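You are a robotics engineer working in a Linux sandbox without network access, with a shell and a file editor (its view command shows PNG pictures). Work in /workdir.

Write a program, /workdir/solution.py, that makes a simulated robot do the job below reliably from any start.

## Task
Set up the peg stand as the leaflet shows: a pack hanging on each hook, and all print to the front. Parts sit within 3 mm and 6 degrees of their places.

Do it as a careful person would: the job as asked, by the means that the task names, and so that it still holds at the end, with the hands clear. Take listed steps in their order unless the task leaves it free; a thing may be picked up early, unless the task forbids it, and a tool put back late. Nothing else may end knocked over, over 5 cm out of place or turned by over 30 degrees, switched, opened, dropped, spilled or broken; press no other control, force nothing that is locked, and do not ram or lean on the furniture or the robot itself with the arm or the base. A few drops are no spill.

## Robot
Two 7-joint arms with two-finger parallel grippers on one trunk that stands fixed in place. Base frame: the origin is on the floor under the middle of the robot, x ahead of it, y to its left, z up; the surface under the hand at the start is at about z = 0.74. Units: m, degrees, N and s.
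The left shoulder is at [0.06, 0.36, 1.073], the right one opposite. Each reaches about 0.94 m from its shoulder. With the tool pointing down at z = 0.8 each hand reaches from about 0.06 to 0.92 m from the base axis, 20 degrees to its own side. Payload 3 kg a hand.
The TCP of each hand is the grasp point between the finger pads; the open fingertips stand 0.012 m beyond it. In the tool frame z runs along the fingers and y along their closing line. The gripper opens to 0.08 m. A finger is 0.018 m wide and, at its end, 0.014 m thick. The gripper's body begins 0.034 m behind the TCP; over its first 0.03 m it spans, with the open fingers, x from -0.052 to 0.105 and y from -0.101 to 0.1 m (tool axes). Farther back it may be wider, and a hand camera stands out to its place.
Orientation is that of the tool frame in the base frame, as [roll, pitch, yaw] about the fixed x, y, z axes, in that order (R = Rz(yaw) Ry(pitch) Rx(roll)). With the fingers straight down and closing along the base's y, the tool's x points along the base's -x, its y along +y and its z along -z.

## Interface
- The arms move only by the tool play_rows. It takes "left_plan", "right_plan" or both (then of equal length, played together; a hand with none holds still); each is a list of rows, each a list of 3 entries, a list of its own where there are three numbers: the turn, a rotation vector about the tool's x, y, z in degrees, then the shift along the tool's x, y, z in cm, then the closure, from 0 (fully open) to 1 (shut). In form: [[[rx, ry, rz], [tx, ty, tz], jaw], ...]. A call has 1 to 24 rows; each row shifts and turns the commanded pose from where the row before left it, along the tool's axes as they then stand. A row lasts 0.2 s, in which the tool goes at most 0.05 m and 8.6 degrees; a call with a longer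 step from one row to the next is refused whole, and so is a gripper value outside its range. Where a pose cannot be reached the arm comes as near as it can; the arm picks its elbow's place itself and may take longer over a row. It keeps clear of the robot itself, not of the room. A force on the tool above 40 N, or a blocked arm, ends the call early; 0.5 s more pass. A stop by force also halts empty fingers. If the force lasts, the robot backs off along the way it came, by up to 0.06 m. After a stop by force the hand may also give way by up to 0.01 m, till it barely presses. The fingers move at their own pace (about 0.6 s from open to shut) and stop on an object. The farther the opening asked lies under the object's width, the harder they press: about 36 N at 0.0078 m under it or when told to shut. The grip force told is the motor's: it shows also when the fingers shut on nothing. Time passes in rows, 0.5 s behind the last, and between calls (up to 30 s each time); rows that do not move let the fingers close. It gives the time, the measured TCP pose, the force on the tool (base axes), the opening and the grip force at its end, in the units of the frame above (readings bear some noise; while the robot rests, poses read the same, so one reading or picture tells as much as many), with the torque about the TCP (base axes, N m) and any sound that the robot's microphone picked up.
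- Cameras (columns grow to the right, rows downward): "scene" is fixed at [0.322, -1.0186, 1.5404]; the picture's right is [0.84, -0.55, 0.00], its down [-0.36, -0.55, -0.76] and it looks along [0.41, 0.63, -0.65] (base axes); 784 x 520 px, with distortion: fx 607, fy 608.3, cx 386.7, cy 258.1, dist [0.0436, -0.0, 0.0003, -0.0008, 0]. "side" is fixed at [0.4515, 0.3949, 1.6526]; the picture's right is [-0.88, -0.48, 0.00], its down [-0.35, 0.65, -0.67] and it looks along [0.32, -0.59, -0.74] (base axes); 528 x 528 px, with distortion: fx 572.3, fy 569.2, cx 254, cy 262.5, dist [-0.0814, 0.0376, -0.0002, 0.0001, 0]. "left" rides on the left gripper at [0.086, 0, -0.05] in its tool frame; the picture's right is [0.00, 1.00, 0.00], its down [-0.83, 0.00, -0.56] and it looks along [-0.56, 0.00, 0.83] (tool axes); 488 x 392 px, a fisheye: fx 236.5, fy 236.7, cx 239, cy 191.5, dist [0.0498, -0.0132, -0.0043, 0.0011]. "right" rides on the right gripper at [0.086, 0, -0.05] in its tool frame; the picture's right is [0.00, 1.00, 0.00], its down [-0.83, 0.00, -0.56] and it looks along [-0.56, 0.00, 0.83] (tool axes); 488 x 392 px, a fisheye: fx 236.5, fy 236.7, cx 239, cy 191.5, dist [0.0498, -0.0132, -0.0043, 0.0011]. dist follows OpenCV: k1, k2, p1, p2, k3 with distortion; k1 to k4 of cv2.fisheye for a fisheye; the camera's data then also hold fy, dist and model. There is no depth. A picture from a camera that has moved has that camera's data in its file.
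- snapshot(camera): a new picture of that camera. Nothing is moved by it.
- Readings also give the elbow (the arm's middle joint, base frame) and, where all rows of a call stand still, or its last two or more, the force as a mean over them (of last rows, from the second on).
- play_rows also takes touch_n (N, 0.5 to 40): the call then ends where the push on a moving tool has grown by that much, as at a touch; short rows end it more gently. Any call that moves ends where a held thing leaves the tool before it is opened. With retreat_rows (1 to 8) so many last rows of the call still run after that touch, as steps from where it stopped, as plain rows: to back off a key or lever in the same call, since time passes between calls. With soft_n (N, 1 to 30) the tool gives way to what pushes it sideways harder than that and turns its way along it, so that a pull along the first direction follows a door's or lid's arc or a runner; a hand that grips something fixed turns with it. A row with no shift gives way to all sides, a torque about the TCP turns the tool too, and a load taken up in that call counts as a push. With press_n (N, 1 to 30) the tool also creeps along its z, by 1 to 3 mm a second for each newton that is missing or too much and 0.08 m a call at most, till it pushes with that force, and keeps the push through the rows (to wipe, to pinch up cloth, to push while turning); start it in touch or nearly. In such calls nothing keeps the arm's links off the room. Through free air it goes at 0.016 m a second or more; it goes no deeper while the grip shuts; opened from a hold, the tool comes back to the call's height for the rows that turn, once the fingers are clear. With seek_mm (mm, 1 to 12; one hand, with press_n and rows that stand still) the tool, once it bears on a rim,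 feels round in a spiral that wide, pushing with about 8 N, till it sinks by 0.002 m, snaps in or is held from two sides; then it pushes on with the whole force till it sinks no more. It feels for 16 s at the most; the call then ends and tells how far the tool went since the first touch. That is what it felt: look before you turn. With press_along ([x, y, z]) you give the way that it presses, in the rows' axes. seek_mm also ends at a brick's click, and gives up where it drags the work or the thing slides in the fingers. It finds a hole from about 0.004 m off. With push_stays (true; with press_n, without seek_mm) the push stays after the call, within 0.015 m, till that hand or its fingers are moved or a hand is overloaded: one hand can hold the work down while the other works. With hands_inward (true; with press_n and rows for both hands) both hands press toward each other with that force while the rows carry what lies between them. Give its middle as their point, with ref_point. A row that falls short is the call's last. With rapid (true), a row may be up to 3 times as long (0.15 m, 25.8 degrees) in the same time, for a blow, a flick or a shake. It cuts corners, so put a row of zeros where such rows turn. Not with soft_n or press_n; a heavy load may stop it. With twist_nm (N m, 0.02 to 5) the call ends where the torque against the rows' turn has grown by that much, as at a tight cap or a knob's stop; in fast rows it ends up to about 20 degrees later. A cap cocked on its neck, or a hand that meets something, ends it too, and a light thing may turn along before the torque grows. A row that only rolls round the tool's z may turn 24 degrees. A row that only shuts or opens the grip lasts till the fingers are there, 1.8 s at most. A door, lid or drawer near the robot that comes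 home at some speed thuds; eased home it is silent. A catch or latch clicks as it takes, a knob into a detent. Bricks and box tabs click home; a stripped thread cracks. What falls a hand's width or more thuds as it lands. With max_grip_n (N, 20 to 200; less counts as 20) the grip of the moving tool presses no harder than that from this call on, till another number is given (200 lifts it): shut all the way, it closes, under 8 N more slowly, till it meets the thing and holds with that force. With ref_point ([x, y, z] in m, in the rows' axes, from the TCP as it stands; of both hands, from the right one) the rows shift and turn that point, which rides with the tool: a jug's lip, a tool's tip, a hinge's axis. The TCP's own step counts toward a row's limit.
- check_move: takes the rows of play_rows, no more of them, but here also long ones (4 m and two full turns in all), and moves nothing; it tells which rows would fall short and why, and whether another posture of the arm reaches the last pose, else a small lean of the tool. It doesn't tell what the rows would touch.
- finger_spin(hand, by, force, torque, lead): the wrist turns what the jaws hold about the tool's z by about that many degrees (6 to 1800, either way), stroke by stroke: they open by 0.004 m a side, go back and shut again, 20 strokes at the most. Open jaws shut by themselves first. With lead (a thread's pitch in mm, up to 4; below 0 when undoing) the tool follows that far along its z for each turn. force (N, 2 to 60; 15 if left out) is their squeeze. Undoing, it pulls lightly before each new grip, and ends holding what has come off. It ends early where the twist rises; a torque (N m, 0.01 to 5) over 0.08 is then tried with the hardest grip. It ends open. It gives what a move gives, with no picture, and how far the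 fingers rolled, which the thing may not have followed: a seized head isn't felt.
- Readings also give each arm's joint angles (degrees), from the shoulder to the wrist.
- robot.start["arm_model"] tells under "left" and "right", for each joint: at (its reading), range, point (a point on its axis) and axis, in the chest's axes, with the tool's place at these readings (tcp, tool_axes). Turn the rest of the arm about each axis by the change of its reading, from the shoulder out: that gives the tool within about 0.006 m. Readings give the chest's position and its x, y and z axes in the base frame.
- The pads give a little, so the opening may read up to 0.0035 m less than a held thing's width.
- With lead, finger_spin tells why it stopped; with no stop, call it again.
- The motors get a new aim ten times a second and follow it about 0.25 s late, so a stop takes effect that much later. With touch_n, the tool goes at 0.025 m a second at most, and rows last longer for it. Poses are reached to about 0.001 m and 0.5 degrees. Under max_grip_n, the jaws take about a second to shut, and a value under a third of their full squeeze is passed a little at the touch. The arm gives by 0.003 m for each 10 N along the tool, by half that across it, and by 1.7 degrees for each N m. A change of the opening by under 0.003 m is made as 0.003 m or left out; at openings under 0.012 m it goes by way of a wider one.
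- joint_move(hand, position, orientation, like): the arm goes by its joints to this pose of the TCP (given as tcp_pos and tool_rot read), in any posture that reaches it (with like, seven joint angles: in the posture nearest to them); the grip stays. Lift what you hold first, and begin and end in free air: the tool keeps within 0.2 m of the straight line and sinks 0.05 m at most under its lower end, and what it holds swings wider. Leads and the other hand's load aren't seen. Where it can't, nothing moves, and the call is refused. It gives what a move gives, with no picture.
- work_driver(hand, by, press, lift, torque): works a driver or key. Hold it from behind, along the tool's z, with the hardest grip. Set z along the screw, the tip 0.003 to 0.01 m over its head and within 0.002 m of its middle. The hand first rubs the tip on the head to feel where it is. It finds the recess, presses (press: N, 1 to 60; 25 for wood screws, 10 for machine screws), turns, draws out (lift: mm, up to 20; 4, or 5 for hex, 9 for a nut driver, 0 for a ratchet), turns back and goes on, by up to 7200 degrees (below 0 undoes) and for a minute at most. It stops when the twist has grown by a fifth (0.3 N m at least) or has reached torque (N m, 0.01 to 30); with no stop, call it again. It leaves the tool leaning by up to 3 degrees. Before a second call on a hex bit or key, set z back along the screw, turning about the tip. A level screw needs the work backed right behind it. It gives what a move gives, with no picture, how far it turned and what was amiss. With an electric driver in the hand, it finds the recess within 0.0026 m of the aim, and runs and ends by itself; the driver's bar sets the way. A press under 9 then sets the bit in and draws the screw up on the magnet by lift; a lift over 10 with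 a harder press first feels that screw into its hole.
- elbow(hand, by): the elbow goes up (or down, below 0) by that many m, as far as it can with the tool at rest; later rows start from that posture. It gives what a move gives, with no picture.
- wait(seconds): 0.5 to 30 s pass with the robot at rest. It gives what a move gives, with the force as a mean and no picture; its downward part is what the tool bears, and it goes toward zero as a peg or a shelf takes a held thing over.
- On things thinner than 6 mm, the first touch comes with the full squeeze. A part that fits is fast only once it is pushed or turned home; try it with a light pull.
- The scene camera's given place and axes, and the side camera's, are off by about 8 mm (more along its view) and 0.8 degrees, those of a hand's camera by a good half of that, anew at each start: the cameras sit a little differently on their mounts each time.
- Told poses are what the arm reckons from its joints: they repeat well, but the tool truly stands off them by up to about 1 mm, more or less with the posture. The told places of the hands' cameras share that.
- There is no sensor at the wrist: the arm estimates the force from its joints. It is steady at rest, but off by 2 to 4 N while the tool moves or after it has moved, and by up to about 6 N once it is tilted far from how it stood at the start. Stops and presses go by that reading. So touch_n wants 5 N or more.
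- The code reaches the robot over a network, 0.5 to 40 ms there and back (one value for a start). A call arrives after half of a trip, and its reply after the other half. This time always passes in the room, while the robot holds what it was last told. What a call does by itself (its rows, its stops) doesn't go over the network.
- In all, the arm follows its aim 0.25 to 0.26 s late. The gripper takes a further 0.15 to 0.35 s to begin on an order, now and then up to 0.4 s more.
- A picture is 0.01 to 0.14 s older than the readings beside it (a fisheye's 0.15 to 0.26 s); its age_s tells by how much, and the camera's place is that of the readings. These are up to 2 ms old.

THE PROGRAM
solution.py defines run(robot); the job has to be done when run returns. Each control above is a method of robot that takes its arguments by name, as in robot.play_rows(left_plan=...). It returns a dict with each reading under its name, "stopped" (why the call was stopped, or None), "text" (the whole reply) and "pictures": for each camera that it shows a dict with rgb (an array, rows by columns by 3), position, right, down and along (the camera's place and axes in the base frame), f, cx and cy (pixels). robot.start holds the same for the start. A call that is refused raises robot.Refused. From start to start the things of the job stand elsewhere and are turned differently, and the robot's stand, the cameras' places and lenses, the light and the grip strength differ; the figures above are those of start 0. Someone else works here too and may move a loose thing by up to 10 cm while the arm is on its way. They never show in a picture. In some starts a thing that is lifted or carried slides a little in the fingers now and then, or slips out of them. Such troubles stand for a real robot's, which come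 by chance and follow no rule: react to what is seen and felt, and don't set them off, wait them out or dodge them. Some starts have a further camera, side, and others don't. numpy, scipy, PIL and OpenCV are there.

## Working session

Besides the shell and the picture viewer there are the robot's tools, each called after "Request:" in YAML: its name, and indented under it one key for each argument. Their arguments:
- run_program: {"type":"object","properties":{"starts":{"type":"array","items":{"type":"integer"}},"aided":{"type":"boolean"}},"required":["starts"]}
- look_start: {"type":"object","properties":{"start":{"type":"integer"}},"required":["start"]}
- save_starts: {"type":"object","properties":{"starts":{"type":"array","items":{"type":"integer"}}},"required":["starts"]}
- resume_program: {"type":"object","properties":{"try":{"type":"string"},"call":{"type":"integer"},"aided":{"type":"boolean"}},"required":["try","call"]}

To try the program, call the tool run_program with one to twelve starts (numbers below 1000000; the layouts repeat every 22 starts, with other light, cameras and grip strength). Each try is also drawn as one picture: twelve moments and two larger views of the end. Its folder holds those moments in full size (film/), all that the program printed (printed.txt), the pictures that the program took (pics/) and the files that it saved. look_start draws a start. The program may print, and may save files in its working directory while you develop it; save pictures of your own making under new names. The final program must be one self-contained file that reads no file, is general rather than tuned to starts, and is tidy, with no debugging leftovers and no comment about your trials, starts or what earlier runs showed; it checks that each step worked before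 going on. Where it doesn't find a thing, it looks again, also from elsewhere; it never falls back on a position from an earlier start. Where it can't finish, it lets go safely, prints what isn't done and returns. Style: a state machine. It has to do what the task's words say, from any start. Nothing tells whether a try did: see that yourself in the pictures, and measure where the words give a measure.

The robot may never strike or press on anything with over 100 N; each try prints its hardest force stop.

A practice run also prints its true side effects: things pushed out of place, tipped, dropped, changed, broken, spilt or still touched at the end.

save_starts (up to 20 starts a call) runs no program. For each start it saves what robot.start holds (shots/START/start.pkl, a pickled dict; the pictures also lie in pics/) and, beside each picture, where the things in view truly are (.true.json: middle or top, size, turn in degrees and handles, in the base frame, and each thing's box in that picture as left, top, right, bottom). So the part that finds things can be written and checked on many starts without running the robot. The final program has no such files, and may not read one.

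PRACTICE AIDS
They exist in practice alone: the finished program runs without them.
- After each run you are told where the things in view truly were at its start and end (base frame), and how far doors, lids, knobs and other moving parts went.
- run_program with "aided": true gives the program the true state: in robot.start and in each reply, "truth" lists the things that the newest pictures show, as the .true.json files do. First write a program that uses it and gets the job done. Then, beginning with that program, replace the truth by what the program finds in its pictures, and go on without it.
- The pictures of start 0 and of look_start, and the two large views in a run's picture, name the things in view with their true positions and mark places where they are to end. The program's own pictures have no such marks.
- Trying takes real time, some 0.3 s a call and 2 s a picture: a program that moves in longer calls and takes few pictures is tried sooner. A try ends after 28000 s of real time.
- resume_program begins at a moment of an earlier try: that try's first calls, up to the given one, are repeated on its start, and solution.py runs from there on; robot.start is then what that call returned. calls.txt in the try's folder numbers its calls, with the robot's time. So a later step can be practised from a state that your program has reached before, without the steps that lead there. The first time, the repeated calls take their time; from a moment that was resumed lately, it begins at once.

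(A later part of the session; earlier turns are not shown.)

```bash
cd /workdir && cat src/d_arm.py
```

```text
# ---------------------------------------------------------------- arms

class Trouble(Exception):
    """A step didn't go as planned."""


DOWN = pose(np.diag([-1.0, 1.0, -1.0]))
FULL_OPENING = 0.08


def tool(place, yaw=0, tilt=0):
    """The hand pointing down, its fingers swung by tilt towards the direction yaw."""
    return moved(about(Z, yaw) @ about(Y, -tilt) @ DOWN, np.array(place, float))


def backed(hand, distance):
    return hand @ pose(place=[0, 0, -distance])


class Kinematics:
    """The arm's joints, for telling beforehand which poses it reaches with ease."""

    def __init__(self, model, chest):
        self.zero, self.limits = np.array(model["at"]) * DEG, np.array(model["range"]) * DEG
        self.points = transform(chest, np.array(model["point"]))
        self.axes = unit(np.array(model["axis"]) @ chest[:3, :3].T)
        self.hand = chest @ pose(turn(turn_vector(np.array(model["tool_axes"]).T)), model["tcp"])
        self.shoulder = self.points[0]
        self.span = length(self.points[3] - self.shoulder) + length(self.points[5] - self.points[3])
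        self.cross = np.cross(np.eye(3), self.axes[:, None])

    def forward(self, joints):
        """The hand's poses, and a point on and the direction of each joint's axis."""
        rotation, place = np.tile(np.eye(3), (len(joints), 1, 1)), np.zeros((len(joints), 3))
        points, axes = [], []
        for angle, point, axis, cross in zip((joints - self.zero).T[..., None, None], self.points, self.axes, self.cross):
            points.append(rotation @ point + place)
            axes.append(rotation @ axis)
            rotation = rotation @ (np.eye(3) + np.sin(angle) * cross + (1 - np.cos(angle)) * cross @ cross)
            place = points[-1] - rotation @ point
        return pose(rotation, place) @ self.hand, np.stack(points, 1), np.stack(axes, 1)

    def may_reach(self, hands):
        return length(hands[..., :3, 3] - 0.207 * hands[..., :3, 2] - self.shoulder) < self.span + 0.09

    def _first_guess(self, hands):
        wrist = hands[:, :3, 3] - 0.207 * hands[:, :3, 2] - self.shoulder
        joints = np.tile(np.array([0, 15, 0, 100, 0, 65, 0]) * DEG, (len(hands), 1))
        joints[:, 0] = np.arctan2(wrist[:, 1], wrist[:, 0])
        guess, _, axes = self.forward(joints)
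        upright = turn(swing(hands[:, :3, 2], guess[:, :3, 2])) @ hands[:, :3, :3]
        joints[:, 6] = (turn_vector(upright @ np.swapaxes(guess[:, :3, :3], 1, 2)) * axes[:, 6]).sum(1)
        return joints

    def solve(self, hands, seeds=None):
        """Joint angles with the elbow up, and how awkward each pose is (infinite: out of reach)."""
        joints = self._first_guess(hands) if seeds is None else seeds.copy()
        freedom = np.array([1, 1, 0.3, 1, 1, 1, 1])
        for _ in range(26):
            now, points, axes = self.forward(joints)
            error = np.hstack([hands[:, :3, 3] - now[:, :3, 3], 0.3 * turn_vector(hands @ inverse(now))])
            columns = np.concatenate([np.cross(axes, now[:, None, :3, 3] - points), 0.3 * axes], -1) * freedom[:, None]
            damping = 0.2 * np.minimum(length(error), 0.08) + 1e-5
            normal = np.swapaxes(columns, 1, 2) @ columns + np.eye(6) * damping[:, None, None]
            step = (columns @ np.linalg.solve(normal, error[..., None]))[..., 0] * freedom
            joints += step / np.maximum(abs(step).max(1, keepdims=True) / 0.4, 1)
            joints[:, :6] = np.clip(joints[:, :6], self.limits[:6, 0], self.limits[:6, 1])
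            joints[:, 3] = np.maximum(joints[:, 3], 24 * DEG)
        if seeds is None:
            joints[:, 6] = (joints[:, 6] - self.limits[6].mean() + math.pi) % (2 * math.pi) + self.limits[6].mean() - math.pi
        spare_reach = self.span - length(points[:, 5] - self.shoulder)
        spare_turn = np.minimum(joints - self.limits[:, 0], self.limits[:, 1] - joints).min(1) / DEG
        strain = (ramp(spare_reach, 0.03, 0) + ramp(spare_reach, 0.008, 0) + ramp(spare_turn, 25, 5) + 0.7 * ramp(joints[:, 5] / DEG, 20, 0)
                  + 0.7 * ramp(abs(joints[:, 4]) / DEG, 60, 120))
        return joints, np.where((length(error) < 0.5 * MM) & (spare_reach > 1.5 * MM) & (spare_turn > 5), strain, np.inf)

    def limbs(self, joints):
        """Boxes round the forearm and the wrist."""
        _, points, axes = self.forward(joints)
        wrist, across = points[:, 5], axes[:, 5]
        offset = points[:, 6] - wrist
        offset = unit(offset - (offset * axes[:, 6]).sum(1, keepdims=True) * axes[:, 6])
        frames = [pose(np.stack([way, across, np.cross(way, across)], -1), wrist + way * ahead)
                  for way, ahead in ((axes[:, 4], -0.16), (offset, 0.044))]
        return Boxes(np.stack(frames, 1), np.array([[0.21, 0.1, 0.055], [0.09, 0.06, 0.06]]))


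class Arm:
    """One arm: its readings, its moves, its camera and what it holds."""

    def __init__(self, robot, side):
        start = robot.start
        self.robot, self.side = robot, side
        self.kinematics = Kinematics(start["arm_model"][side], pose(np.array(start["chest axes"]).T, start["chest position"]))
        self.held = self.grasp = self.grip = self.held_width = None
        self.camera = self.other = None
        self.read(start)
        self.aim, self.closure = self.pose, 0.0

    def read(self, reply):
        rotation = Rotation.from_euler("xyz", reply[self.side + "_tool_rot"], degrees=True).as_matrix()
        self.pose = pose(rotation, reply[self.side + "_tcp_pos"])
        self.joints = np.array(reply[self.side + "_joint angles"]) * DEG
        self.width = reply[self.side + "_gripper_width"]
        self.force = np.array(reply[self.side + "_contact_force"])
        if self.held:
            self.held.pose = self.pose @ self.grip

    @property
    def solid(self):
        limbs = self.kinematics.limbs(self.joints[None])
        return Boxes.join([hand_boxes(self.width).at(self.pose), Boxes(limbs.poses[0], limbs.halves)])

    def hold(self, thing):
        """Note that the thing, where it is now, rides with this hand."""
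        if self.held is not thing:
            self.held_width = self.width
        self.held, self.grip, thing.carrier = thing, inverse(self.pose) @ thing.pose, self

    def _unhold(self):
        thing, self.held = self.held, None
        thing.carrier = self.other if self.other.held is thing else None
        return thing

    def clamped(self, frame):
        """The nearest pose of the held thing that lies flat between the pads."""
        meant, closing, tcp = frame @ self.grasp.pose, self.pose[:3, 1], self.pose[:3, 3]
        flat = nudged(frame, np.r_[0, 0, 0, swing(meant[:3, 1], closing)], tcp)
        return moved(flat, closing * (closing @ (tcp - (flat @ self.grasp.pose)[:3, 3])))

    def may_hold(self, frame):
        """Whether the held thing can have slid to this pose."""
        return length((frame @ inverse(self.grip))[:3, 3] - self.pose[:3, 3]) < 12 * MM

    @property
    def slack(self):
        """How far the held thing may have moved: it slides down between the pads and turns there."""
        closing, lever = self.pose[:3, 1], self.held.middle - self.pose[:3, 3]
        slides = [np.r_[(Z - closing * closing[2]) * 4 * MM, 0, 0, 0], np.r_[np.cross(closing, lever), closing] * 3 * DEG]
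        return np.linalg.cholesky(sum(np.outer(slide, slide) for slide in slides) + spread_of(0.4, 0.4, 0.3, 0.3) ** 2)

    def carrying(self, thing_poses):
        """The hand's poses that put the held thing at those poses."""
        return thing_poses @ inverse(self.grip)

    def _play(self, rows, **options):
        reply = self.robot.play_rows(**{self.side + "_plan": rows}, **options)
        self.read(reply)
        if reply["stopped"]:
            self.aim = self.pose
        if self.held and ("left the tool" in (reply["stopped"] or "") or self.width < 0.5 * self.held_width):
            thing = self._unhold()
            if not thing.carrier:
                thing.lose()
            raise Trouble(f"the {thing.name} slipped out of the fingers")
        return reply["stopped"]

    def _still_row(self):
        return [[0, 0, 0], [0, 0, 0], self.closure]

    def _rows(self, hands, step, corners):
        rows, last = [], self.aim
        for hand in hands:
            rotation, offset = turn_vector(inverse(last) @ hand), hand[:3, 3] - last[:3, 3]
            count = math.ceil(max(length(offset) / step, length(rotation) / min(8 * DEG, 5 * step), 1e-6))
            for k in range(count):
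                axes = last[:3, :3] @ turn(rotation * k / count)
                rows.append([(rotation / count / DEG).tolist(), (offset @ axes / count * 100).tolist(), self.closure])
            if corners:
                rows.append(self._still_row())
            last = hand
        return rows

    def feel(self, hands, step=0.004, touch=8):
        """Go slowly through these poses till a touch; tell whether there was one."""
        rows = self._rows(hands, step, corners=False)
        for first in range(0, len(rows), 24):
            if self._play(rows[first:first + 24], touch_n=touch):
                return True
        self.aim = hands[-1]
        return False

    def push(self, hands, step=0.01, corners=True):
        """Go through these poses, also against a light contact."""
        rows = self._rows(hands, step, corners)
        for first in range(0, len(rows), 24):
            stopped = self._play(rows[first:first + 24])
            if stopped:
                raise Trouble(f"the {self.side} arm was stopped: {stopped}")
        self.aim = hands[-1]

    def move(self, hands, step=0.01, corners=True):
        """Go through these poses in free air, and see that the last one is reached."""
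        goal = hands[-1]
        for _ in range(3):
            self.push(hands, step, corners)
            error = self.pose[:3, 3] - goal[:3, 3]
            if length(error) < 2 * MM and angle_between(self.pose, goal) < 0.8:
                self.aim = nudged(goal, 0.35 * np.r_[error, turn_vector(self.pose @ inverse(goal))], goal[:3, 3])
                return
            self.aim, hands = self.pose, [goal]
            if length(error) > 0.03 or angle_between(self.pose, goal) > 10:
                break
        if length(error) > 4 * MM or angle_between(self.pose, goal) > 2:
            raise Trouble(f"the {self.side} arm fell short of a pose")

    def jaws(self, width, **options):
        self.closure = float(np.clip(1 - width / FULL_OPENING, 0, 1))
        self._play([self._still_row()] * 3, **options)

    def let_go(self):
        self._unhold()
        self.jaws(self.grasp.opening)

    def look(self):
        """A picture from the hand's camera, once the hand has come to rest."""
        self._play([self._still_row()])
        picture = self.robot.snapshot(camera=self.side)["pictures"][self.side]
        self.camera = self.camera or Camera(picture, self.pose)
        return View(self.camera, picture["rgb"], self.pose, Boxes.join([finger_boxes(self.width).at(self.pose), self.other.solid]))
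```

```bash
cd /workdir && cat src/e_scene.py src/h_main.py
```

```text
# ---------------------------------------------------------------- the room as it is known

STILL = spread_of(8, 0.6, 0.3, 6)
FREE = spread_of(4, 4, 5, 5)
SURE = spread_of(2, 0.6, 0.15, 0.7)
ASTRAY = spread_of(45, 0, 0, 10)
CONVINCING = 0.6
OVER_FRAME = box((-110, 30), 150, (BASE_TOP, 280))

Fit = namedtuple("Fit", "merit pose")


class Scene:
    """All things, where they are, and where they are to go."""

    def __init__(self):
        self.table = None
        self.frame, self.leaflet = Thing("frame", FRAME), Thing("leaflet", LEAFLET)
        self.header, self.holder, self.rack = Thing("header", HEADER), Thing("holder", HOLDER), Thing("rack", RACK)
        self.hooks = [Thing("hook", HOOK) for _ in range(3)]
        self.packs = [Thing(f"{colour} pack", PACKS[colour]) for colour in ("red", "blue", "yellow")]
        self.things = [self.frame, self.leaflet, self.holder, self.rack, self.header] + self.packs + self.hooks
        self.parts = self.hooks + self.packs + [self.header]

    def known(self, *but):
        return [thing for thing in self.things if thing.pose is not None and thing not in but]

    def obstacles(self, *but):
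        """The table, whatever may stand beside it, and the known things."""
        corners = self.table.layers(np.zeros(1))[0][[0, -1], [0, -1]] / MM
        (near, right, top), (far, left, _) = corners
        room = [box((near, far), (right, left), (0, top)), box((0, far), (left + 120, left + 500), (0, 2000))]
        return Boxes.join(room + [thing.solid for thing in self.known(*but)])

    def hook_place(self, slot):
        """Slots count from the left."""
        return self.frame.pose @ shift(0, (1 - slot) * HOOK_PITCH, BAR_TOP)

    def pack_place(self, slot):
        hook = self.hook_in(slot)
        side = (inverse(self.frame.pose) @ hook.pose)[1, 3] / MM if hook else (1 - slot) * HOOK_PITCH
        return self.frame.pose @ shift(-PACK_AHEAD, side, BAR_TOP - PRONG_DROP - 0.6 - HANG_HEIGHT)

    def header_place(self):
        return self.frame.pose @ shift(0, 0, SLOT_FLOOR)

    def rack_places(self, pitches):
        seats = [self.rack.pose @ shift(0, k * RACK_PITCH, RACK_TOP) for k in pitches]
        return [seat @ about(Z, yaw) for seat in seats for yaw in (0, 180)]

    def hook_in(self, slot):
        return next((hook for hook in self.hooks if is_near(hook, self.hook_place(slot), 3, 6) and not hook.carrier), None)

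    def is_over_frame(self, thing):
        return thing in self.parts and OVER_FRAME.at(self.frame.pose).contain(thing.middle[None])[0]

    def hanging_slot(self, thing):
        """The slot on whose prong a pack is threaded, if any."""
        if thing in self.packs:
            for slot in range(3):
                x, y, z = (inverse(self.hook_place(slot)) @ thing.pose @ shift(0, 0, HOLE_MIDDLE))[:3, 3] / MM
                if -PRONG_REACH - 2 < x < 0 and abs(y) < 10 and abs(z + PRONG_DROP) < 12:
                    return slot
        return None

    def measure(self, priors, views, reach=4, calibrate=False):
        """Fit things to pictures. The frame may have been moved, and what it bears goes along with it."""
        frame, before = self.frame, self.frame.pose
        borne = [thing for thing in self.known(*priors) if self.is_over_frame(thing) and not thing.carrier]
        if frame in priors:
            frame.pose = self.settled(frame)
        met = fit_edges(priors, views, self.known(), reach, calibrate)
        if met.get(frame, 1) < 0.4:
            self.follow(frame, views, ASTRAY)
        for thing in borne:
            thing.pose = frame.pose @ inverse(before) @ thing.pose
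        return met

    def settled(self, thing):
        """The thing's pose put right on what it rests on; None if it is far from any rest."""
        rests = [moved(rest, Z * TABLE_Z) for rest in thing.shape.rests]
        if thing in self.parts:
            if self.is_over_frame(thing):
                rests = [moved(rest, Z * BASE_TOP * MM) for rest in rests]
            if thing not in self.packs:
                rests.append(pose(place=Z * (TABLE_Z + (HOLDER_FLOOR if thing is self.header else RACK_TOP) * MM)))
        rests = np.array(rests)
        tilts = swing(rests[:, 2, :3] @ thing.pose[:3, :3].T, Z)
        level = nudged(thing.pose, np.hstack([0 * tilts, tilts]), thing.middle)
        drops = rests[:, 2, 3] - level[:, 2, 3]
        misfit = np.hypot(length(tilts) / (15 * DEG), drops / (9 * MM)) + 9 * (rests[:, 2, :3] @ thing.pose[2, :3] < 0)
        best = misfit.argmin()
        return moved(level[best], Z * drops[best]) if misfit[best] < 1 or thing not in self.parts else None

    def _polish(self, thing, evidence, start, reach, may_flip=True):
        """The edge fit from a start, with its merit; one that rests properly is preferred to a free one."""
        thing.pose = start
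        if thing.carrier:
            trials = [(thing.carrier.clamped(start), thing.carrier.slack, 0.3)]
        else:
            trials = [(self.settled(thing), STILL, 0.15)] + [(start, FREE, 0)] * (thing in self.parts)
        results = []
        for thing.pose, freedom, bonus in trials:
            if thing.pose is not None:
                met = fit_edges({thing: freedom}, evidence.views, self.known(), reach)[thing]
                found = evidence.facing(thing.pose) if may_flip else thing.pose
                results.append(Fit(met + evidence.support(found) + bonus, found))
        return max(results, key=lambda fit: fit.merit)

    def follow(self, thing, views, spread):
        """Measure a thing that is about where it was; tell whether it is really there."""
        evidence, before = Evidence(thing.shape, views, self.known(thing), self.table), thing.pose
        may_flip = not (thing.carrier or self.is_over_frame(thing))
        near, far = (self._polish(thing, evidence, start, 4 if thing in self.parts else 8, may_flip)
                     for start in (before, evidence.climb(before[None], spread, tries=60)[0]))
        possible = not thing.carrier or thing.carrier.may_hold(far.pose)
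        best = far if possible and far.merit > 1.12 * near.merit + 0.02 else near
        thing.pose = best.pose if best.merit > CONVINCING else before
        return best.merit > CONVINCING

    def drop_missing(self, views):
        """Forget the places of loose things that are no longer there; tell whether there were any."""
        missing = [thing for thing in self.known(self.frame, self.holder, self.rack) if not thing.carrier
                   and self.is_missing(thing, views) and not self.follow(thing, views, STILL)]
        for thing in missing:
            thing.lose()
        return bool(missing)

    def update(self, views):
        """Search the pictures for all things that are not known, or no longer where they were."""
        self.drop_missing(views)
        for thing in self.things:
            if thing is self.holder and thing.pose is None:
                self.find_full_holder(views)
            if thing.pose is None:
                self.find(thing, views)

    def find_full_holder(self, views):
        """The header and its holder hide much of each other, so they are first looked for as one."""
        both = Thing("full holder", FULL_HOLDER)
        if self.header.pose is None and self.find(both, views):
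            self.holder.pose, self.header.pose = both.pose, both.pose @ shift(0, 0, HOLDER_FLOOR)

    def is_missing(self, thing, views):
        """Whether the thing's place is well in sight and plainly doesn't show it."""
        (score,), (seen,) = Evidence(thing.shape, views, self.known(thing)).weigh(thing.pose[None])
        return seen > 250 and score < -0.25 * seen

    def likely_poses(self, thing):
        """Seats in which the thing may be, apart from standing or lying somewhere."""
        seats = [] if thing.last_pose is None else [thing.last_pose]
        if thing in self.hooks and self.rack.pose is not None:
            seats += self.rack_places(np.linspace(-1.3, 1.3, 27))
        if thing is self.header and self.holder.pose is not None:
            seats.append(self.holder.pose @ shift(0, 0, HOLDER_FLOOR))
        if self.frame.pose is not None:
            if thing in self.hooks:
                seats += [self.frame.pose @ shift(0, y, BAR_TOP) for y in np.arange(-119, 120, 8.5)]
            if thing in self.packs:
                seats += [self.pack_place(slot) @ shift(x, 0, 0) for slot in range(3) for x in (-15, 0, 15)]
            if thing is self.header:
                seats.append(self.header_place())
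        return np.array(seats).reshape(-1, 4, 4)

    def find(self, thing, views):
        """Search the pictures for a thing in any pose; tell whether it was found."""
        shape, others = thing.shape, self.known(thing)
        evidence = Evidence(shape, views, others, self.table)
        tumbles = len(shape.rests) > 1
        heights = [0.008, 0.025, 0.045, 0.07, 0.11, 0.16] if tumbles else [0.005, shape.middle[2]]
        places = evidence.peaks(self.table.layers(np.array(heights)))
        floors = (TABLE_Z, TABLE_Z + BASE_TOP * MM) if tumbles else (TABLE_Z,)
        guesses = [resting_poses(shape, places, floors), self.likely_poses(thing)]
        reach = shape.radius / MM / 5
        best = self._refine(thing, evidence, np.concatenate(guesses),
                            spread_of(reach, 2, 4, 8) if tumbles else spread_of(reach, 0, 0, 8))
        if tumbles and best.merit < 1.2 and len(places):
            turns = pose(Rotation.random(1200, random_state=1).as_matrix())
            anyhow = np.concatenate([moved(turns, place - transform(turns, shape.middle[None])[:, 0]) for place in places])
            best = max(best, self._refine(thing, evidence, anyhow, spread_of(reach, reach, 10, 10)), key=lambda fit: fit.merit)
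        thing.pose = best.pose if best.merit > CONVINCING else None
        return thing.pose is not None

    def _refine(self, thing, evidence, guesses, spread):
        """The best fit that comes of some guesses."""
        results = [Fit(0, None)]
        if len(guesses):
            climbed = evidence.climb(evidence.best(guesses, 8), spread, stride=2)
            scores = evidence.weigh(climbed)[0]
            for candidate, score in zip(climbed[:3], scores):
                if score > max(0.7 * scores.max(), 30):
                    fit = self._polish(thing, evidence, candidate, 3 if thing in self.parts else 8)
                    results.append(Fit(fit.merit * (score / scores.max()) ** 0.5, fit.pose))
        return max(results, key=lambda fit: fit.merit)


def is_near(thing, place, millimetres, degrees):
    return (thing.pose is not None and angle_between(thing.pose, place) < degrees
            and length(thing.middle - transform(place, thing.shape.middle[None])[0]) < millimetres * MM)


# ---------------------------------------------------------------- the state machine

State = Enum("State", "SURVEY CHOOSE SEARCH PLAN PICK HAND_OVER PUT CHECK REVIEW RECOVER GIVE_UP FINISH DONE")
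Task = namedtuple("Task", "thing slot")

SURVEY_OFFSETS = np.array([[0, 0, 0], [-0.05, 0.06, 0.02], [0.02, -0.06, 0.03], [-0.09, 0, 0]])
SEARCH_RADII = (0.09, 0.18)
MOST_TROUBLES = 12
MOST_PLANS = 40


class Job:
    """Runs the skills in the leaflet's order. Each handler returns the next state."""

    def __init__(self, robot):
        self.robot = robot
        self.skills = Skills(robot)
        self.scene, self.planner = self.skills.scene, self.skills.planner
        self.task = self.step = self.putter = None
        self.counts = Counter()

    def run(self, state=State.SURVEY):
        while state is not State.DONE:
            try:
                state = getattr(self, state.name.lower())()
            except (Trouble, self.robot.Refused) as trouble:
                print(f"{state.name}: {trouble}")
                state = self.after_trouble(state)

    def after_trouble(self, state):
        if state in (State.PICK, State.HAND_OVER, State.PUT):
            self.planner.shun(self.task.thing, self.step)
        if state is State.FINISH:
            return State.DONE
        if state is State.GIVE_UP:
            return State.FINISH
        return State.RECOVER if self.count("trouble") <= MOST_TROUBLES else State.GIVE_UP

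    def count(self, what):
        """How often this has now happened in the present task."""
        self.counts[what, self.task] += 1
        return self.counts[what, self.task]

    def open_tasks(self):
        """What is not in its place: the hooks from the right, the packs from the left, the header."""
        scene, tasks = self.scene, []
        hung = [is_near(pack, scene.pack_place(slot), 3, 6) and not pack.carrier for slot, pack in enumerate(scene.packs)]
        spare = [hook for hook in scene.hooks if hook not in map(scene.hook_in, range(3))]
        for slot in (2, 1, 0):
            if not scene.hook_in(slot) and all(scene.hanging_slot(pack) != slot for pack in scene.known()):
                spare.sort(key=lambda hook: -1 if hook.carrier else np.inf if hook.pose is None
                           else length(hook.middle - scene.hook_place(slot)[:3, 3]))
                tasks.append(Task(spare.pop(0), slot))
        tasks += [Task(pack, slot) for slot, pack in enumerate(scene.packs) if not hung[slot]]
        if scene.header.carrier or not is_near(scene.header, scene.header_place(), 3, 6):
            tasks.append(Task(scene.header, None))
        return tasks

    # ---- states

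    def survey(self):
        done = self.count("survey") - 1
        if done == len(SURVEY_OFFSETS):
            return State.GIVE_UP
        self.skills.survey(SURVEY_OFFSETS[done])
        return State.SURVEY if self.scene.frame.pose is None else State.CHOOSE

    def choose(self):
        if self.scene.frame.pose is None:
            return State.SURVEY
        tasks = self.open_tasks()
        if not tasks:
            return State.REVIEW
        self.task = next((task for task in tasks if task.thing.carrier), tasks[0])
        return State.SEARCH if self.task.thing.pose is None or self.newly_lost() else State.PLAN

    def newly_lost(self):
        return [thing for thing in self.scene.things
                if thing.pose is None and thing.last_pose is not None and self.counts[thing] < len(SEARCH_RADII)]

    def search(self):
        for thing in self.newly_lost():
            self.counts[thing] += 1
            self.skills.search(thing, SEARCH_RADII[self.counts[thing] - 1])
            if thing.pose is not None:
                self.counts[thing] = 0
            return State.CHOOSE
        return State.SURVEY

    def plan(self):
        if self.count("plan") > MOST_PLANS:
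            return State.GIVE_UP
        thing = self.task.thing
        steps = self.planner.route(thing, self.planner.goals(*self.task))
        if not steps:
            raise Trouble(f"there is no way to put the {thing.name} in its place")
        self.step = steps[0]
        return {"origin": State.PICK, "hand-over": State.HAND_OVER}.get(self.step.site.kind, State.PUT)

    def pick(self):
        self.skills.pick(self.task.thing, self.step)
        return State.PLAN

    def hand_over(self):
        self.skills.hand_over(self.task.thing, self.step)
        return State.PLAN

    def put(self):
        self.putter = self.skills.put(self.task.thing, self.step.site)
        return State.CHECK

    def check(self):
        thing = self.task.thing
        self.skills.check(thing, self.putter)
        if self.step.grasp is None and thing in [task.thing for task in self.open_tasks()]:
            self.skills.examine([thing], 0.18, 2)
        return State.CHOOSE

    def review(self):
        if not self.skills.examine([part for part in self.scene.parts if part.pose is not None], 0.27, 2):
            raise Trouble("there is no place to look at the stand from")
        return State.CHOOSE if self.open_tasks() else State.FINISH

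    def recover(self):
        for arm in self.skills.arms:
            if self.scene.frame.pose is not None:
                self.skills.withdraw(arm)
        thing = self.task and self.task.thing
        if thing and thing.carrier:
            if self.count("trouble in hand") % 3:
                self.skills.watch(thing.carrier)
                self.skills.inspect(thing.carrier)
            else:
                self.skills.lay_aside(thing.carrier)
                thing.lose()
        elif thing and thing.pose is not None:
            self.skills.examine([thing], 0.2, 2)
        return State.CHOOSE

    def give_up(self):
        for arm in self.skills.arms:
            if arm.held:
                self.skills.lay_aside(arm)
        return State.FINISH

    def finish(self):
        if self.scene.frame.pose is None:
            print("Not done: the frame was not found.")
        elif self.open_tasks():
            print("Not in place:", ", ".join(task.thing.name for task in self.open_tasks()))
        else:
            print("The stand is set up.")
        for arm in self.skills.arms:
            self.skills.park(arm)
        return State.DONE


def run(robot):
    Job(robot).run()
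```

```bash
cd /workdir && cat src/f_planner.py
```

```text
# ---------------------------------------------------------------- grasps

# pose: the hand in the thing's axes; width: of the thing there; opening: of the jaws before and after
Grasp = namedtuple("Grasp", "pose width opening cost")


def grasps_of(shape, closing, width, opening, spots, cost=0.0):
    """Grasps that close along an axis, from (TCP in mm, turn of the hand from above about that axis)."""
    first = Z if closing is not Z else -X
    pad = np.array(list(itertools.product(np.linspace(-8, 8, 9), (-1, 1), np.linspace(-9, 11.5, 11))))
    found = []
    for (place, angle), roll in itertools.product(spots, (1, -1)):
        way = -turn(closing * angle * DEG) @ first
        hand = pose(np.column_stack([np.cross(roll * closing, way), roll * closing, way]), np.array(place) * MM)
        touching = shape.blocks.contain(transform(hand, pad * [1, width / 2 - 0.3, 1] * MM)).mean()
        if touching > 0.04 and hand_boxes((width + 3) * MM).at(hand).clearance(shape.solid)[0] > 0.3 * MM:
            found.append(Grasp(hand, width * MM, opening * MM, cost + 1.2 * ramp(touching, 0.35, 0.04)))
    return found


def leaning(x, y, z, degrees, back, axis):
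    """A spot for grasps_of whose TCP lies so many mm short of the point x, y, z."""
    return np.array([x, y, z]) + back * turn(axis * degrees * DEG) @ Z, degrees


def cornered(height, degrees, axis):
    """A spot for grasps_of that puts the fingers' lowest corner at this height on the z axis."""
    corner = turn(axis * degrees * DEG) @ (FINGERTIP * Z - FINGER_HALF * np.sign(degrees) * np.cross(axis, Z))
    return height * Z + corner, degrees


def hook_grasps():
    tilts = (0, 10, -10, 20, -20, 30, -30, 40, -40, 50, -50, 60, -60)
    return (grasps_of(HOOK, Y, 20, 36, [cornered(8.8, tilt, Y) for tilt in tilts])
            + grasps_of(HOOK, X, 6.6, 24, [cornered(6.5, tilt, X) for tilt in tilts])
            + grasps_of(HOOK, Y, 20, 36, [leaning(0, 0, z, tilt, 7, Y) for z in (-12, 10)
                                          for tilt in (60, 90, -90, 120, 150, 180)], 0.3)
            + grasps_of(HOOK, X, 14.6, 30, [leaning(0, 0, -6, tilt, 5, X) for tilt in (60, -60, 90, -90, 120, -120)], 0.3))


def pack_grasps(shape):
    broad = [leaning(x * np.sign(tilt), 0, z, tilt, 7, Y) for tilt in (0, 7, -7, 15, -15, -22, 30, -30, -38, 45, -45, 60, -60, 90, -90)
             for x, z in ((3, 75), (0, 73), (3, 60), (3, 42))]
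    narrow = [leaning(0, -y * np.sign(tilt), z, tilt, 7, X) for tilt in (0, 22, -22, 45, -45, 65, -65, 90, -90)
              for y, z in ((0, 70), (10, 62), (10, 42))]
    return grasps_of(shape, Y, 45.2, 61, broad) + grasps_of(shape, X, 19.4, 40, narrow, 0.1)


def header_grasps():
    top = [((0, y, HEADER_HEIGHT - 6 + max(abs(tilt) - 22, 0) / 5), tilt)
           for y in (0, 25, -25, 50, -50, -70, 126, -126) for tilt in (0, 12, -12, 22, -22, 32, -32, 42, -42, 50)]
    ends = [((0, side * 130, 35), -side * tilt) for side in (1, -1) for tilt in (60, 90, 120)]
    bottom = [((0, y, 6), 180 + tilt) for y in (100, -100) for tilt in (0, 30, -30)]
    flat = [((side * 10.6, y, 35), 90 + 90 * side) for side in (1, -1) for y in (75, -75, 105, -105)]
    pinches = grasps_of(HEADER, X, 4, 30, top) + grasps_of(HEADER, X, 4, 30, ends + bottom, 0.5)
    faces_middle = [grasp.pose[1, 0] * grasp.pose[1, 3] > -0.05 for grasp in pinches]
    return ([grasp._replace(cost=grasp.cost + 8 * abs(grasp.pose[1, 3]) + (not seen)) for grasp, seen in zip(pinches, faces_middle)]
            + grasps_of(HEADER, Z, HEADER_HEIGHT, 80, flat))


def leant(hands, lean):
    """Hand poses turned about their own TCP."""
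    return pose(lean @ hands[..., :3, :3], hands[..., :3, 3])


# ---------------------------------------------------------------- planning

# way: the thing's poses from where it rests to where it is free; lean: how far the hand is askew to it
Site = namedtuple("Site", "kind way cost lean", defaults=[np.eye(3)])
Step = namedtuple("Step", "site arm grasp")

STAND_OFF = 0.06
LIFT = 42
SAFE_HEIGHT = TABLE_Z + 0.14
REGRASP_COST = 3.0


def crowding(gap, wanted, least):
    return np.where(gap > least, ramp(gap, wanted, 0) ** 2 + 5 * ramp(gap, least + 4 * MM, least) ** 2, np.inf)


def lifted(frame, *heights):
    return [frame] + [moved(frame, Z * height * MM) for height in heights]


def threading(hanging, depth=PACK_AHEAD):
    """A pack's poses from hanging that far in front of the bar, along the prong and over its tip."""
    rise = HANG_HEIGHT - HOLE_MIDDLE
    return [hanging] + [hanging @ shift(depth - ahead, 0, rise + up)
                        for ahead, up in ((depth, 0), (max(depth, 54), 0), (PRONG_REACH, 2.9), (PRONG_REACH + 14, 2.9))]


class Planner:
    """Chooses grasps, places to change them, paths and places to look from."""

    def __init__(self, scene, arms):
        self.scene, self.arms = scene, arms
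        self.grasps = {HOOK: hook_grasps(), HEADER: header_grasps()}
        self.grasps.update(dict.fromkeys(PACKS.values(), pack_grasps(PACKS["red"])))
        self.shunned = []

    # ---- sites

    def way_out(self, thing):
        slot = self.scene.hanging_slot(thing)
        if slot is None:
            return lifted(thing.pose, LIFT)
        depth = -(inverse(self.scene.frame.pose) @ thing.pose)[0, 3] / MM
        return [thing.pose] + threading(self.scene.pack_place(slot) @ shift(PACK_AHEAD - depth, 0, 0), depth)[1:]

    def goals(self, thing, slot):
        scene = self.scene
        if thing in scene.hooks:
            return [Site("bar", lifted(scene.hook_place(slot), LIFT), 0.0)]
        if thing in scene.packs and not scene.hook_in(slot):
            return self.set_downs(thing, thing.shape.rests[:1])
        if thing in scene.packs:
            return [Site("prong", threading(scene.pack_place(slot)), 0.0)]
        return [Site("posts", lifted(scene.header_place() @ about(Y, -pitch), 22), 0.4 * pitch) for pitch in (0, 1, 2)]

    def origins(self, thing):
        """Where the thing is now. A hand that is short of reach or room may take it a little askew."""
        way = self.way_out(thing)
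        if thing is self.scene.header:
            leans = [(thing.pose[:3, 1], angle) for angle in (3, 6, 9, 11, 13, 15) if thing.pose[2, 2] > 0.9]
        else:
            leans = [(axis, 9) for axis in (X, Y) if thing.middle[2] < TABLE_Z + 0.06 and thing in self.scene.packs]
        return [Site("origin", way, 0.0)] + [Site("origin", way, 0.25 * angle, turn(side * axis * angle * DEG))
                                             for axis, angle in leans for side in (1, -1)]

    def free_spots(self, thing, count):
        """Roomy spots on the table, near the thing and the robot, and not near each other."""
        spots = self.scene.table.layers(np.zeros(1))[0, ::5, ::5].reshape(-1, 3)
        spots = spots[self.scene.table.margin(spots) > 0.085]
        solids = Boxes.join(other.solid for other in self.scene.known(thing))
        room = length(np.maximum(abs(solids.local(spots + 0.04 * Z)) - solids.halves[:, None], 0)).min(0)
        stretch = np.min([length(spots - arm.kinematics.shoulder) for arm in self.arms], axis=0)
        cost = (3 * ramp(room, 0.13, 0.03) + 2 * ramp(stretch, 0.66, 0.85) + 1.5 * length(spots - thing.middle)
                + ramp(self.scene.table.margin(spots), 0.14, 0.085) / 2)
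        chosen = []
        for k in np.argsort(cost):
            if len(chosen) < count and all(length(spots[k] - spot) > 0.1 for spot, _ in chosen):
                chosen.append((spots[k], cost[k]))
        return chosen

    def set_downs(self, thing, rests, count=3):
        scene, sites = self.scene, []
        for spot, cost in self.free_spots(thing, count):
            sites += [Site("table", lifted(place, LIFT), cost / 2)
                      for place in resting_poses(thing.shape, [spot], rests=rests, step=30)]
        if thing in scene.hooks and scene.rack.pose is not None:
            sites += [Site("rack", lifted(place, LIFT), 0.5) for place in scene.rack_places((-1, 0, 1))]
        solids = Boxes.join(other.solid for other in scene.known(thing) if other is not scene.rack)
        return [site for site in sites if thing.shape.solid.at(site.way[0]).clearance(solids)[0] > 0.015]

    def hand_overs(self, thing, upright):
        """Poses in the air over the table's near edge, between the arms."""
        near = self.scene.table.layers(np.zeros(1))[0, 0, 0, 0]
        turns = about(Z, [0]) if upright else np.array([
            about(Z, yaw) @ about(Y, pitch) @ about(X, roll)
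            for yaw in (0, 90, 180, 270) for pitch, roll in [(p, 0) for p in range(0, 360, 45)] + [(0, r) for r in (45, 90, -45, -90)]])
        places = [(near + x, y, TABLE_Z + z) for x, y, z in ((0.12, 0.03, 0.12), (0.12, 0.1, 0.2), (0.1, 0.0, 0.3))]
        poses = np.concatenate([moved(turns, place - transform(turns, thing.shape.middle[None])[:, 0]) for place in places])
        roomy = thing.shape.solid.at(poses).clearance(self.scene.obstacles(thing)) > 0.025
        return [Site("hand-over", [frame], 3 * (frame[2, 3] - TABLE_Z) + 0.5 * (1 - frame[2, 2])) for frame in poses[roomy]]

    # ---- costs

    def costs(self, arm, sites, grasps, obstacles):
        """For each site and grasp what speaks against it; infinite where it can't be done."""
        grips = np.array([grasp.pose for grasp in grasps])
        ways = np.array([[site.way[0], site.way[len(site.way) // 2], site.way[-1]] for site in sites])
        leans = np.array([site.lean for site in sites])
        hands = leant(ways[:, None] @ grips[None, :, None], leans[:, None, None]).reshape(-1, 3, 4, 4)
        hands = np.concatenate([hands, backed(hands[:, :1], STAND_OFF / 2), backed(hands[:, :1], STAND_OFF)], 1)
        which = np.tile(np.arange(len(grasps)), len(sites))
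        tilt = np.arccos(np.clip(-hands[:, 0, 2, 2], -1, 1)) / DEG
        sight = unit(-np.array([0.086, 0, -0.05])) @ hands[:, 0, 2, :3].T
        cost = np.where(arm.kinematics.may_reach(hands).all(1) & (tilt < 66), 0.3 * (tilt / 45) ** 2 + 0.6 * (1 + sight), np.inf)
        for opening in {grasp.opening for grasp in grasps}:
            for part, wanted, least, weight in ((finger_boxes(opening), 0.006, 0.5 * MM, 0.4), (HAND_BODY, 0.02, -2 * MM, 1.2)):
                live = np.nonzero(np.isfinite(cost) & (np.array([grasp.opening for grasp in grasps])[which] == opening))[0]
                gap = part.at(hands[live].reshape(-1, 4, 4)).clearance(obstacles, wanted)
                cost[live] += weight * crowding(gap.reshape(-1, 5).min(1), wanted, least)
        for k in (0, 2, 4):
            live = np.nonzero(np.isfinite(cost))[0]
            if len(live):
                joints, strain = arm.kinematics.solve(hands[live, k])
                gap = arm.kinematics.limbs(joints).clearance(obstacles)
                cost[live] += (strain + crowding(gap, 0.015, -4 * MM)) * (1 if k == 0 else 0.25)
        for shy_arm, hand in self.shunned:
            if shy_arm is arm:
                cost += 2 * ((length(hands[:, 0, :3, 3] - hand[:3, 3]) < 0.02) & (angle_between(hands[:, 0], hand) < 18))
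        return cost.reshape(len(sites), -1) + np.array([site.cost for site in sites])[:, None]

    def can_put(self, arm, site):
        """Whether the held thing, as it now sits in the hand, can be put there."""
        grasp = arm.grasp._replace(pose=inverse(arm.grip))
        return np.isfinite(self.costs(arm, [site], [grasp], self.scene.obstacles(arm.held))[0, 0])

    def shun(self, thing, step):
        """Make the hand poses of a failed step dearer, so that another way is tried."""
        if step.site.kind in ("origin", "hand-over"):
            self.shunned.append((step.arm, leant(step.site.way[0] @ step.grasp.pose, step.site.lean)))
        if step.site.kind != "origin" and thing.carrier:
            self.shunned.append((thing.carrier, thing.carrier.carrying(step.site.way[0])))

    @staticmethod
    def hands_clash(grasp, grasps):
        """Which grasps of the second hand would come too near a first hand with this grasp."""
        first = Boxes.join(hand_boxes(grasp.opening).at(backed(grasp.pose, back)) for back in (0, 0.03))
        poses = np.array([hand_boxes(other.opening).at(backed(other.pose, back)).poses for other in grasps for back in (0, 0.03)])
        gap = Boxes(poses, hand_boxes(0).halves).clearance(first).reshape(-1, 2).min(1)
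        return np.where(gap > 0.005, ramp(gap, 0.03, 0), np.inf)

    # ---- the order of grasps

    def route(self, thing, goals):
        """The cheapest steps that bring a thing to one of the goals; each names the grasp taken there."""
        carrier = thing.carrier
        grasps = list(self.grasps[thing.shape])
        obstacles = self.scene.obstacles(thing)
        if carrier:
            grasps.append(carrier.grasp._replace(pose=inverse(carrier.grip)))
        own = np.array([grasp.cost for grasp in grasps])
        fit = np.array([0.0 if self.suits_goal(thing, grasp) else np.inf for grasp in grasps])
        finish = {arm: self.costs(arm, goals, grasps, obstacles) + fit for arm in self.arms}
        if carrier:
            own[-1] = np.inf
            reached = {(carrier, len(grasps) - 1): (0.0, [])}
        else:
            origins = self.origins(thing)
            reached = {(arm, g): (costs.min() + own[g], [Step(origins[costs.argmin()], arm, grasps[g])])
                       for arm in self.arms for g, costs in enumerate(self.costs(arm, origins, grasps, obstacles).T)
                       if np.isfinite(costs.min())}
        stops, best = [], (np.inf, None)
        for depth in range(4):
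            for (arm, g), (cost, steps) in reached.items():
                goal = finish[arm][:, g].argmin()
                if cost + finish[arm][goal, g] < best[0]:
                    best = cost + finish[arm][goal, g], steps + [Step(goals[goal], arm, None)]
            if not reached or best[0] < min(cost for cost, _ in reached.values()) + REGRASP_COST + 2:
                break
            if depth < 2:
                sites = self.stops(thing, plain=depth == 0)
                if sites:
                    costs = {arm: self.costs(arm, sites, grasps, obstacles) for arm in self.arms}
                    stops += [(site, {arm: costs[arm][s] for arm in self.arms}) for s, site in enumerate(sites)]
            reached = self.extend(reached, stops, grasps, own)
        return best[1]

    def suits_goal(self, thing, grasp):
        """The header is only put in from a grip at its middle, which keeps it level."""
        return thing is not self.scene.header or abs(grasp.pose[1, 3]) < 0.08 and abs(grasp.pose[0, 1]) > 0.99

    def stops(self, thing, plain):
        """Where the grasp can be changed: the plain ways, or the further ones."""
        if thing in self.scene.packs:
            return self.set_downs(thing, thing.shape.rests[:1]) if plain else self.set_downs(thing, thing.shape.rests[1:], 1)
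        if thing is self.scene.header:
            upright = abs(thing.pose[2, 2]) > 0.9
            return self.hand_overs(thing, upright) if plain or upright else []
        return self.set_downs(thing, thing.shape.rests[2:], 1) if plain else self.hand_overs(thing, False)

    def extend(self, reached, stops, grasps, own):
        """All grasps that can be had by one more change, each with its cheapest steps."""
        further, clashes = {}, {}
        for site, costs in stops:
            arrivals = sorted(((cost + costs[arm][g], arm.side, g, arm, steps) for (arm, g), (cost, steps) in reached.items()
                               if np.isfinite(costs[arm][g])), key=lambda arrival: arrival[:3])
            for cost, _, g, arm, steps in arrivals[:12 if site.kind == "hand-over" else 1]:
                options = {taker: costs[taker] + own + cost + REGRASP_COST for taker in self.arms}
                if site.kind == "hand-over":
                    if g not in clashes:
                        clashes[g] = self.hands_clash(grasps[g], grasps)
                    options = {arm.other: options[arm.other] + clashes[g]}
                for taker, totals in options.items():
                    for h in np.nonzero(np.isfinite(totals))[0]:
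                        if totals[h] < further.get((taker, h), (np.inf,))[0]:
                            further[taker, h] = totals[h], steps + [Step(site, taker, grasps[h])]
        return further

    # ---- paths

    def moving_parts(self, arm):
        parts = [hand_boxes(arm.width)]
        return Boxes.join(parts + ([arm.held.shape.solid.at(arm.grip)] if arm.held else []))

    def surroundings(self, arm):
        return Boxes.join([self.scene.obstacles(arm.held), arm.other.solid])

    @staticmethod
    def corner_sets(start, goal, shoulder):
        """Lists of corners between two places: short and low ones first, then random ones."""
        sets = [[]]
        for rise, style in itertools.product((0, 0.03, 0.07, 0.12, 0.18, 0.25), range(5)):
            a, b = (np.r_[end[:2], max(start[2], goal[2]) + rise] for end in (start, goal))
            inward = [end + unit((shoulder - end) * [1, 1, 0]) * 0.06 * (style - 2) for end in (a, b)]
            sets.append([[a, b], [a, np.r_[a[0], b[1:]], b], [a, np.r_[b[0], a[1:]], b], inward, inward][style])
        sets.sort(key=lambda corners: length(np.diff([start] + corners + [goal], axis=0)).sum())
        random = np.random.default_rng(0)
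        return sets + [[end + random.normal(size=3) * [0.07, 0.1, 0.07] + [-0.05, 0, 0.1] for end in (start, goal)]
                       for _ in range(120)]

    def path(self, arm, goal):
        """Hand poses, close together, that lead to the goal clear of everything; None if there are none."""
        kinematics, start = arm.kinematics, arm.pose
        (end_joints,), _ = kinematics.solve(goal[None])
        parts, obstacles = self.moving_parts(arm), self.surroundings(arm)
        ends = parts.at(np.array([start, goal])).clearance(obstacles) - 2 * MM
        ends_turn = turn_vector(np.array([start, goal]) @ inverse(kinematics.forward(np.array([arm.joints, end_joints]))[0]))
        turning = max(angle_between(start, goal) * DEG, abs(end_joints - arm.joints)[6]) * 0.12
        for corners in self.corner_sets(start[:3, 3], goal[:3, 3], kinematics.shoulder):
            places = np.array([start[:3, 3]] + corners + [goal[:3, 3]])
            legs = length(np.diff(places, axis=0)) + 1e-6
            shares = legs * ([0] + [1] * (len(legs) - 2) + [0] if corners else [1])
            shares /= shares.sum()
            counts = np.ceil(np.maximum(legs, shares * turning) / 0.015).astype(int) * ((legs > MM) | (shares > 0))
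            along = np.concatenate([k + np.arange(1, n + 1) / n for k, n in enumerate(counts) if n])
            points = np.column_stack([np.interp(along, range(len(places)), column) for column in places.T])
            share = np.interp(along, range(len(places)), np.r_[0, np.cumsum(shares)])[:, None]
            seeds = arm.joints + share * (end_joints - arm.joints)
            hands = pose(turn(ends_turn[0] + share * (ends_turn[1] - ends_turn[0]))
                         @ kinematics.forward(seeds)[0][:, :3, :3], points)
            gone = np.interp(along, range(len(places)), np.r_[0, np.cumsum(np.maximum(legs, shares * turning))])
            need = np.minimum(0.018, np.minimum(ends[0] + 0.15 * gone, ends[1] + 0.15 * (gone[-1] - gone)))
            if (parts.at(hands).clearance(obstacles) < need).any() or not self.stays_over_table(arm, hands):
                continue
            joints, strain = kinematics.solve(hands, seeds)
            loose = np.minimum(gone, gone[-1] - gone) < 0.03
            if (np.isfinite(strain) | loose).all() and (
                    (kinematics.limbs(joints).clearance(self.scene.obstacles(arm.held)) > 0) | loose).all():
                stops = (along % 1 == 0) | (np.arange(len(along)) % 2 == 1)
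                return list(hands[stops])
        return None

    def stays_over_table(self, arm, hands):
        if not arm.held:
            return True
        margins = self.scene.table.margin(transform(hands @ arm.grip, arm.held.shape.middle[None])[:, 0])
        return margins.min() >= min(0.08, margins[0] - 0.01, margins[-1] - 0.01)

    # ---- places to look from

    def viewpoints(self, arm, points, distance, preference):
        """Hand poses that see these points, best first; preference costs the directions towards the camera."""
        middle = points.mean(0)
        turns = np.array([tool((0, 0, 0), yaw, tilt) for yaw in range(0, 360, 20) for tilt in (-30, -10, 10, 28)])
        cameras = turns @ arm.camera.mount
        hands = np.concatenate([moved(turns, middle - cameras[:, :3, 2] * distance * scale - cameras[:, :3, 3])
                                for scale in (1, 1.35)])
        eyes = (hands @ arm.camera.mount)[:, :3, 3]
        obstacles = self.surroundings(arm)
        cost = arm.kinematics.solve(hands)[1] + preference(unit(eyes - middle)) + length(eyes - middle) / distance
        cost += 0.8 * length(hands[:, :3, 3] - arm.pose[:3, 3]) + angle_between(hands, arm.pose) / 400
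        cost[(self.moving_parts(arm).at(hands).clearance(obstacles) < 0.035) | (hands[:, 2, 3] < SAFE_HEIGHT)] = np.inf
        for k in np.nonzero(np.isfinite(cost))[0]:
            cost[k] += 3 * (obstacles.entry(eyes[k], points - eyes[k]) < 0.85).mean()
        return [hands[k] for k in np.argsort(cost)[:6] if np.isfinite(cost[k])]
```

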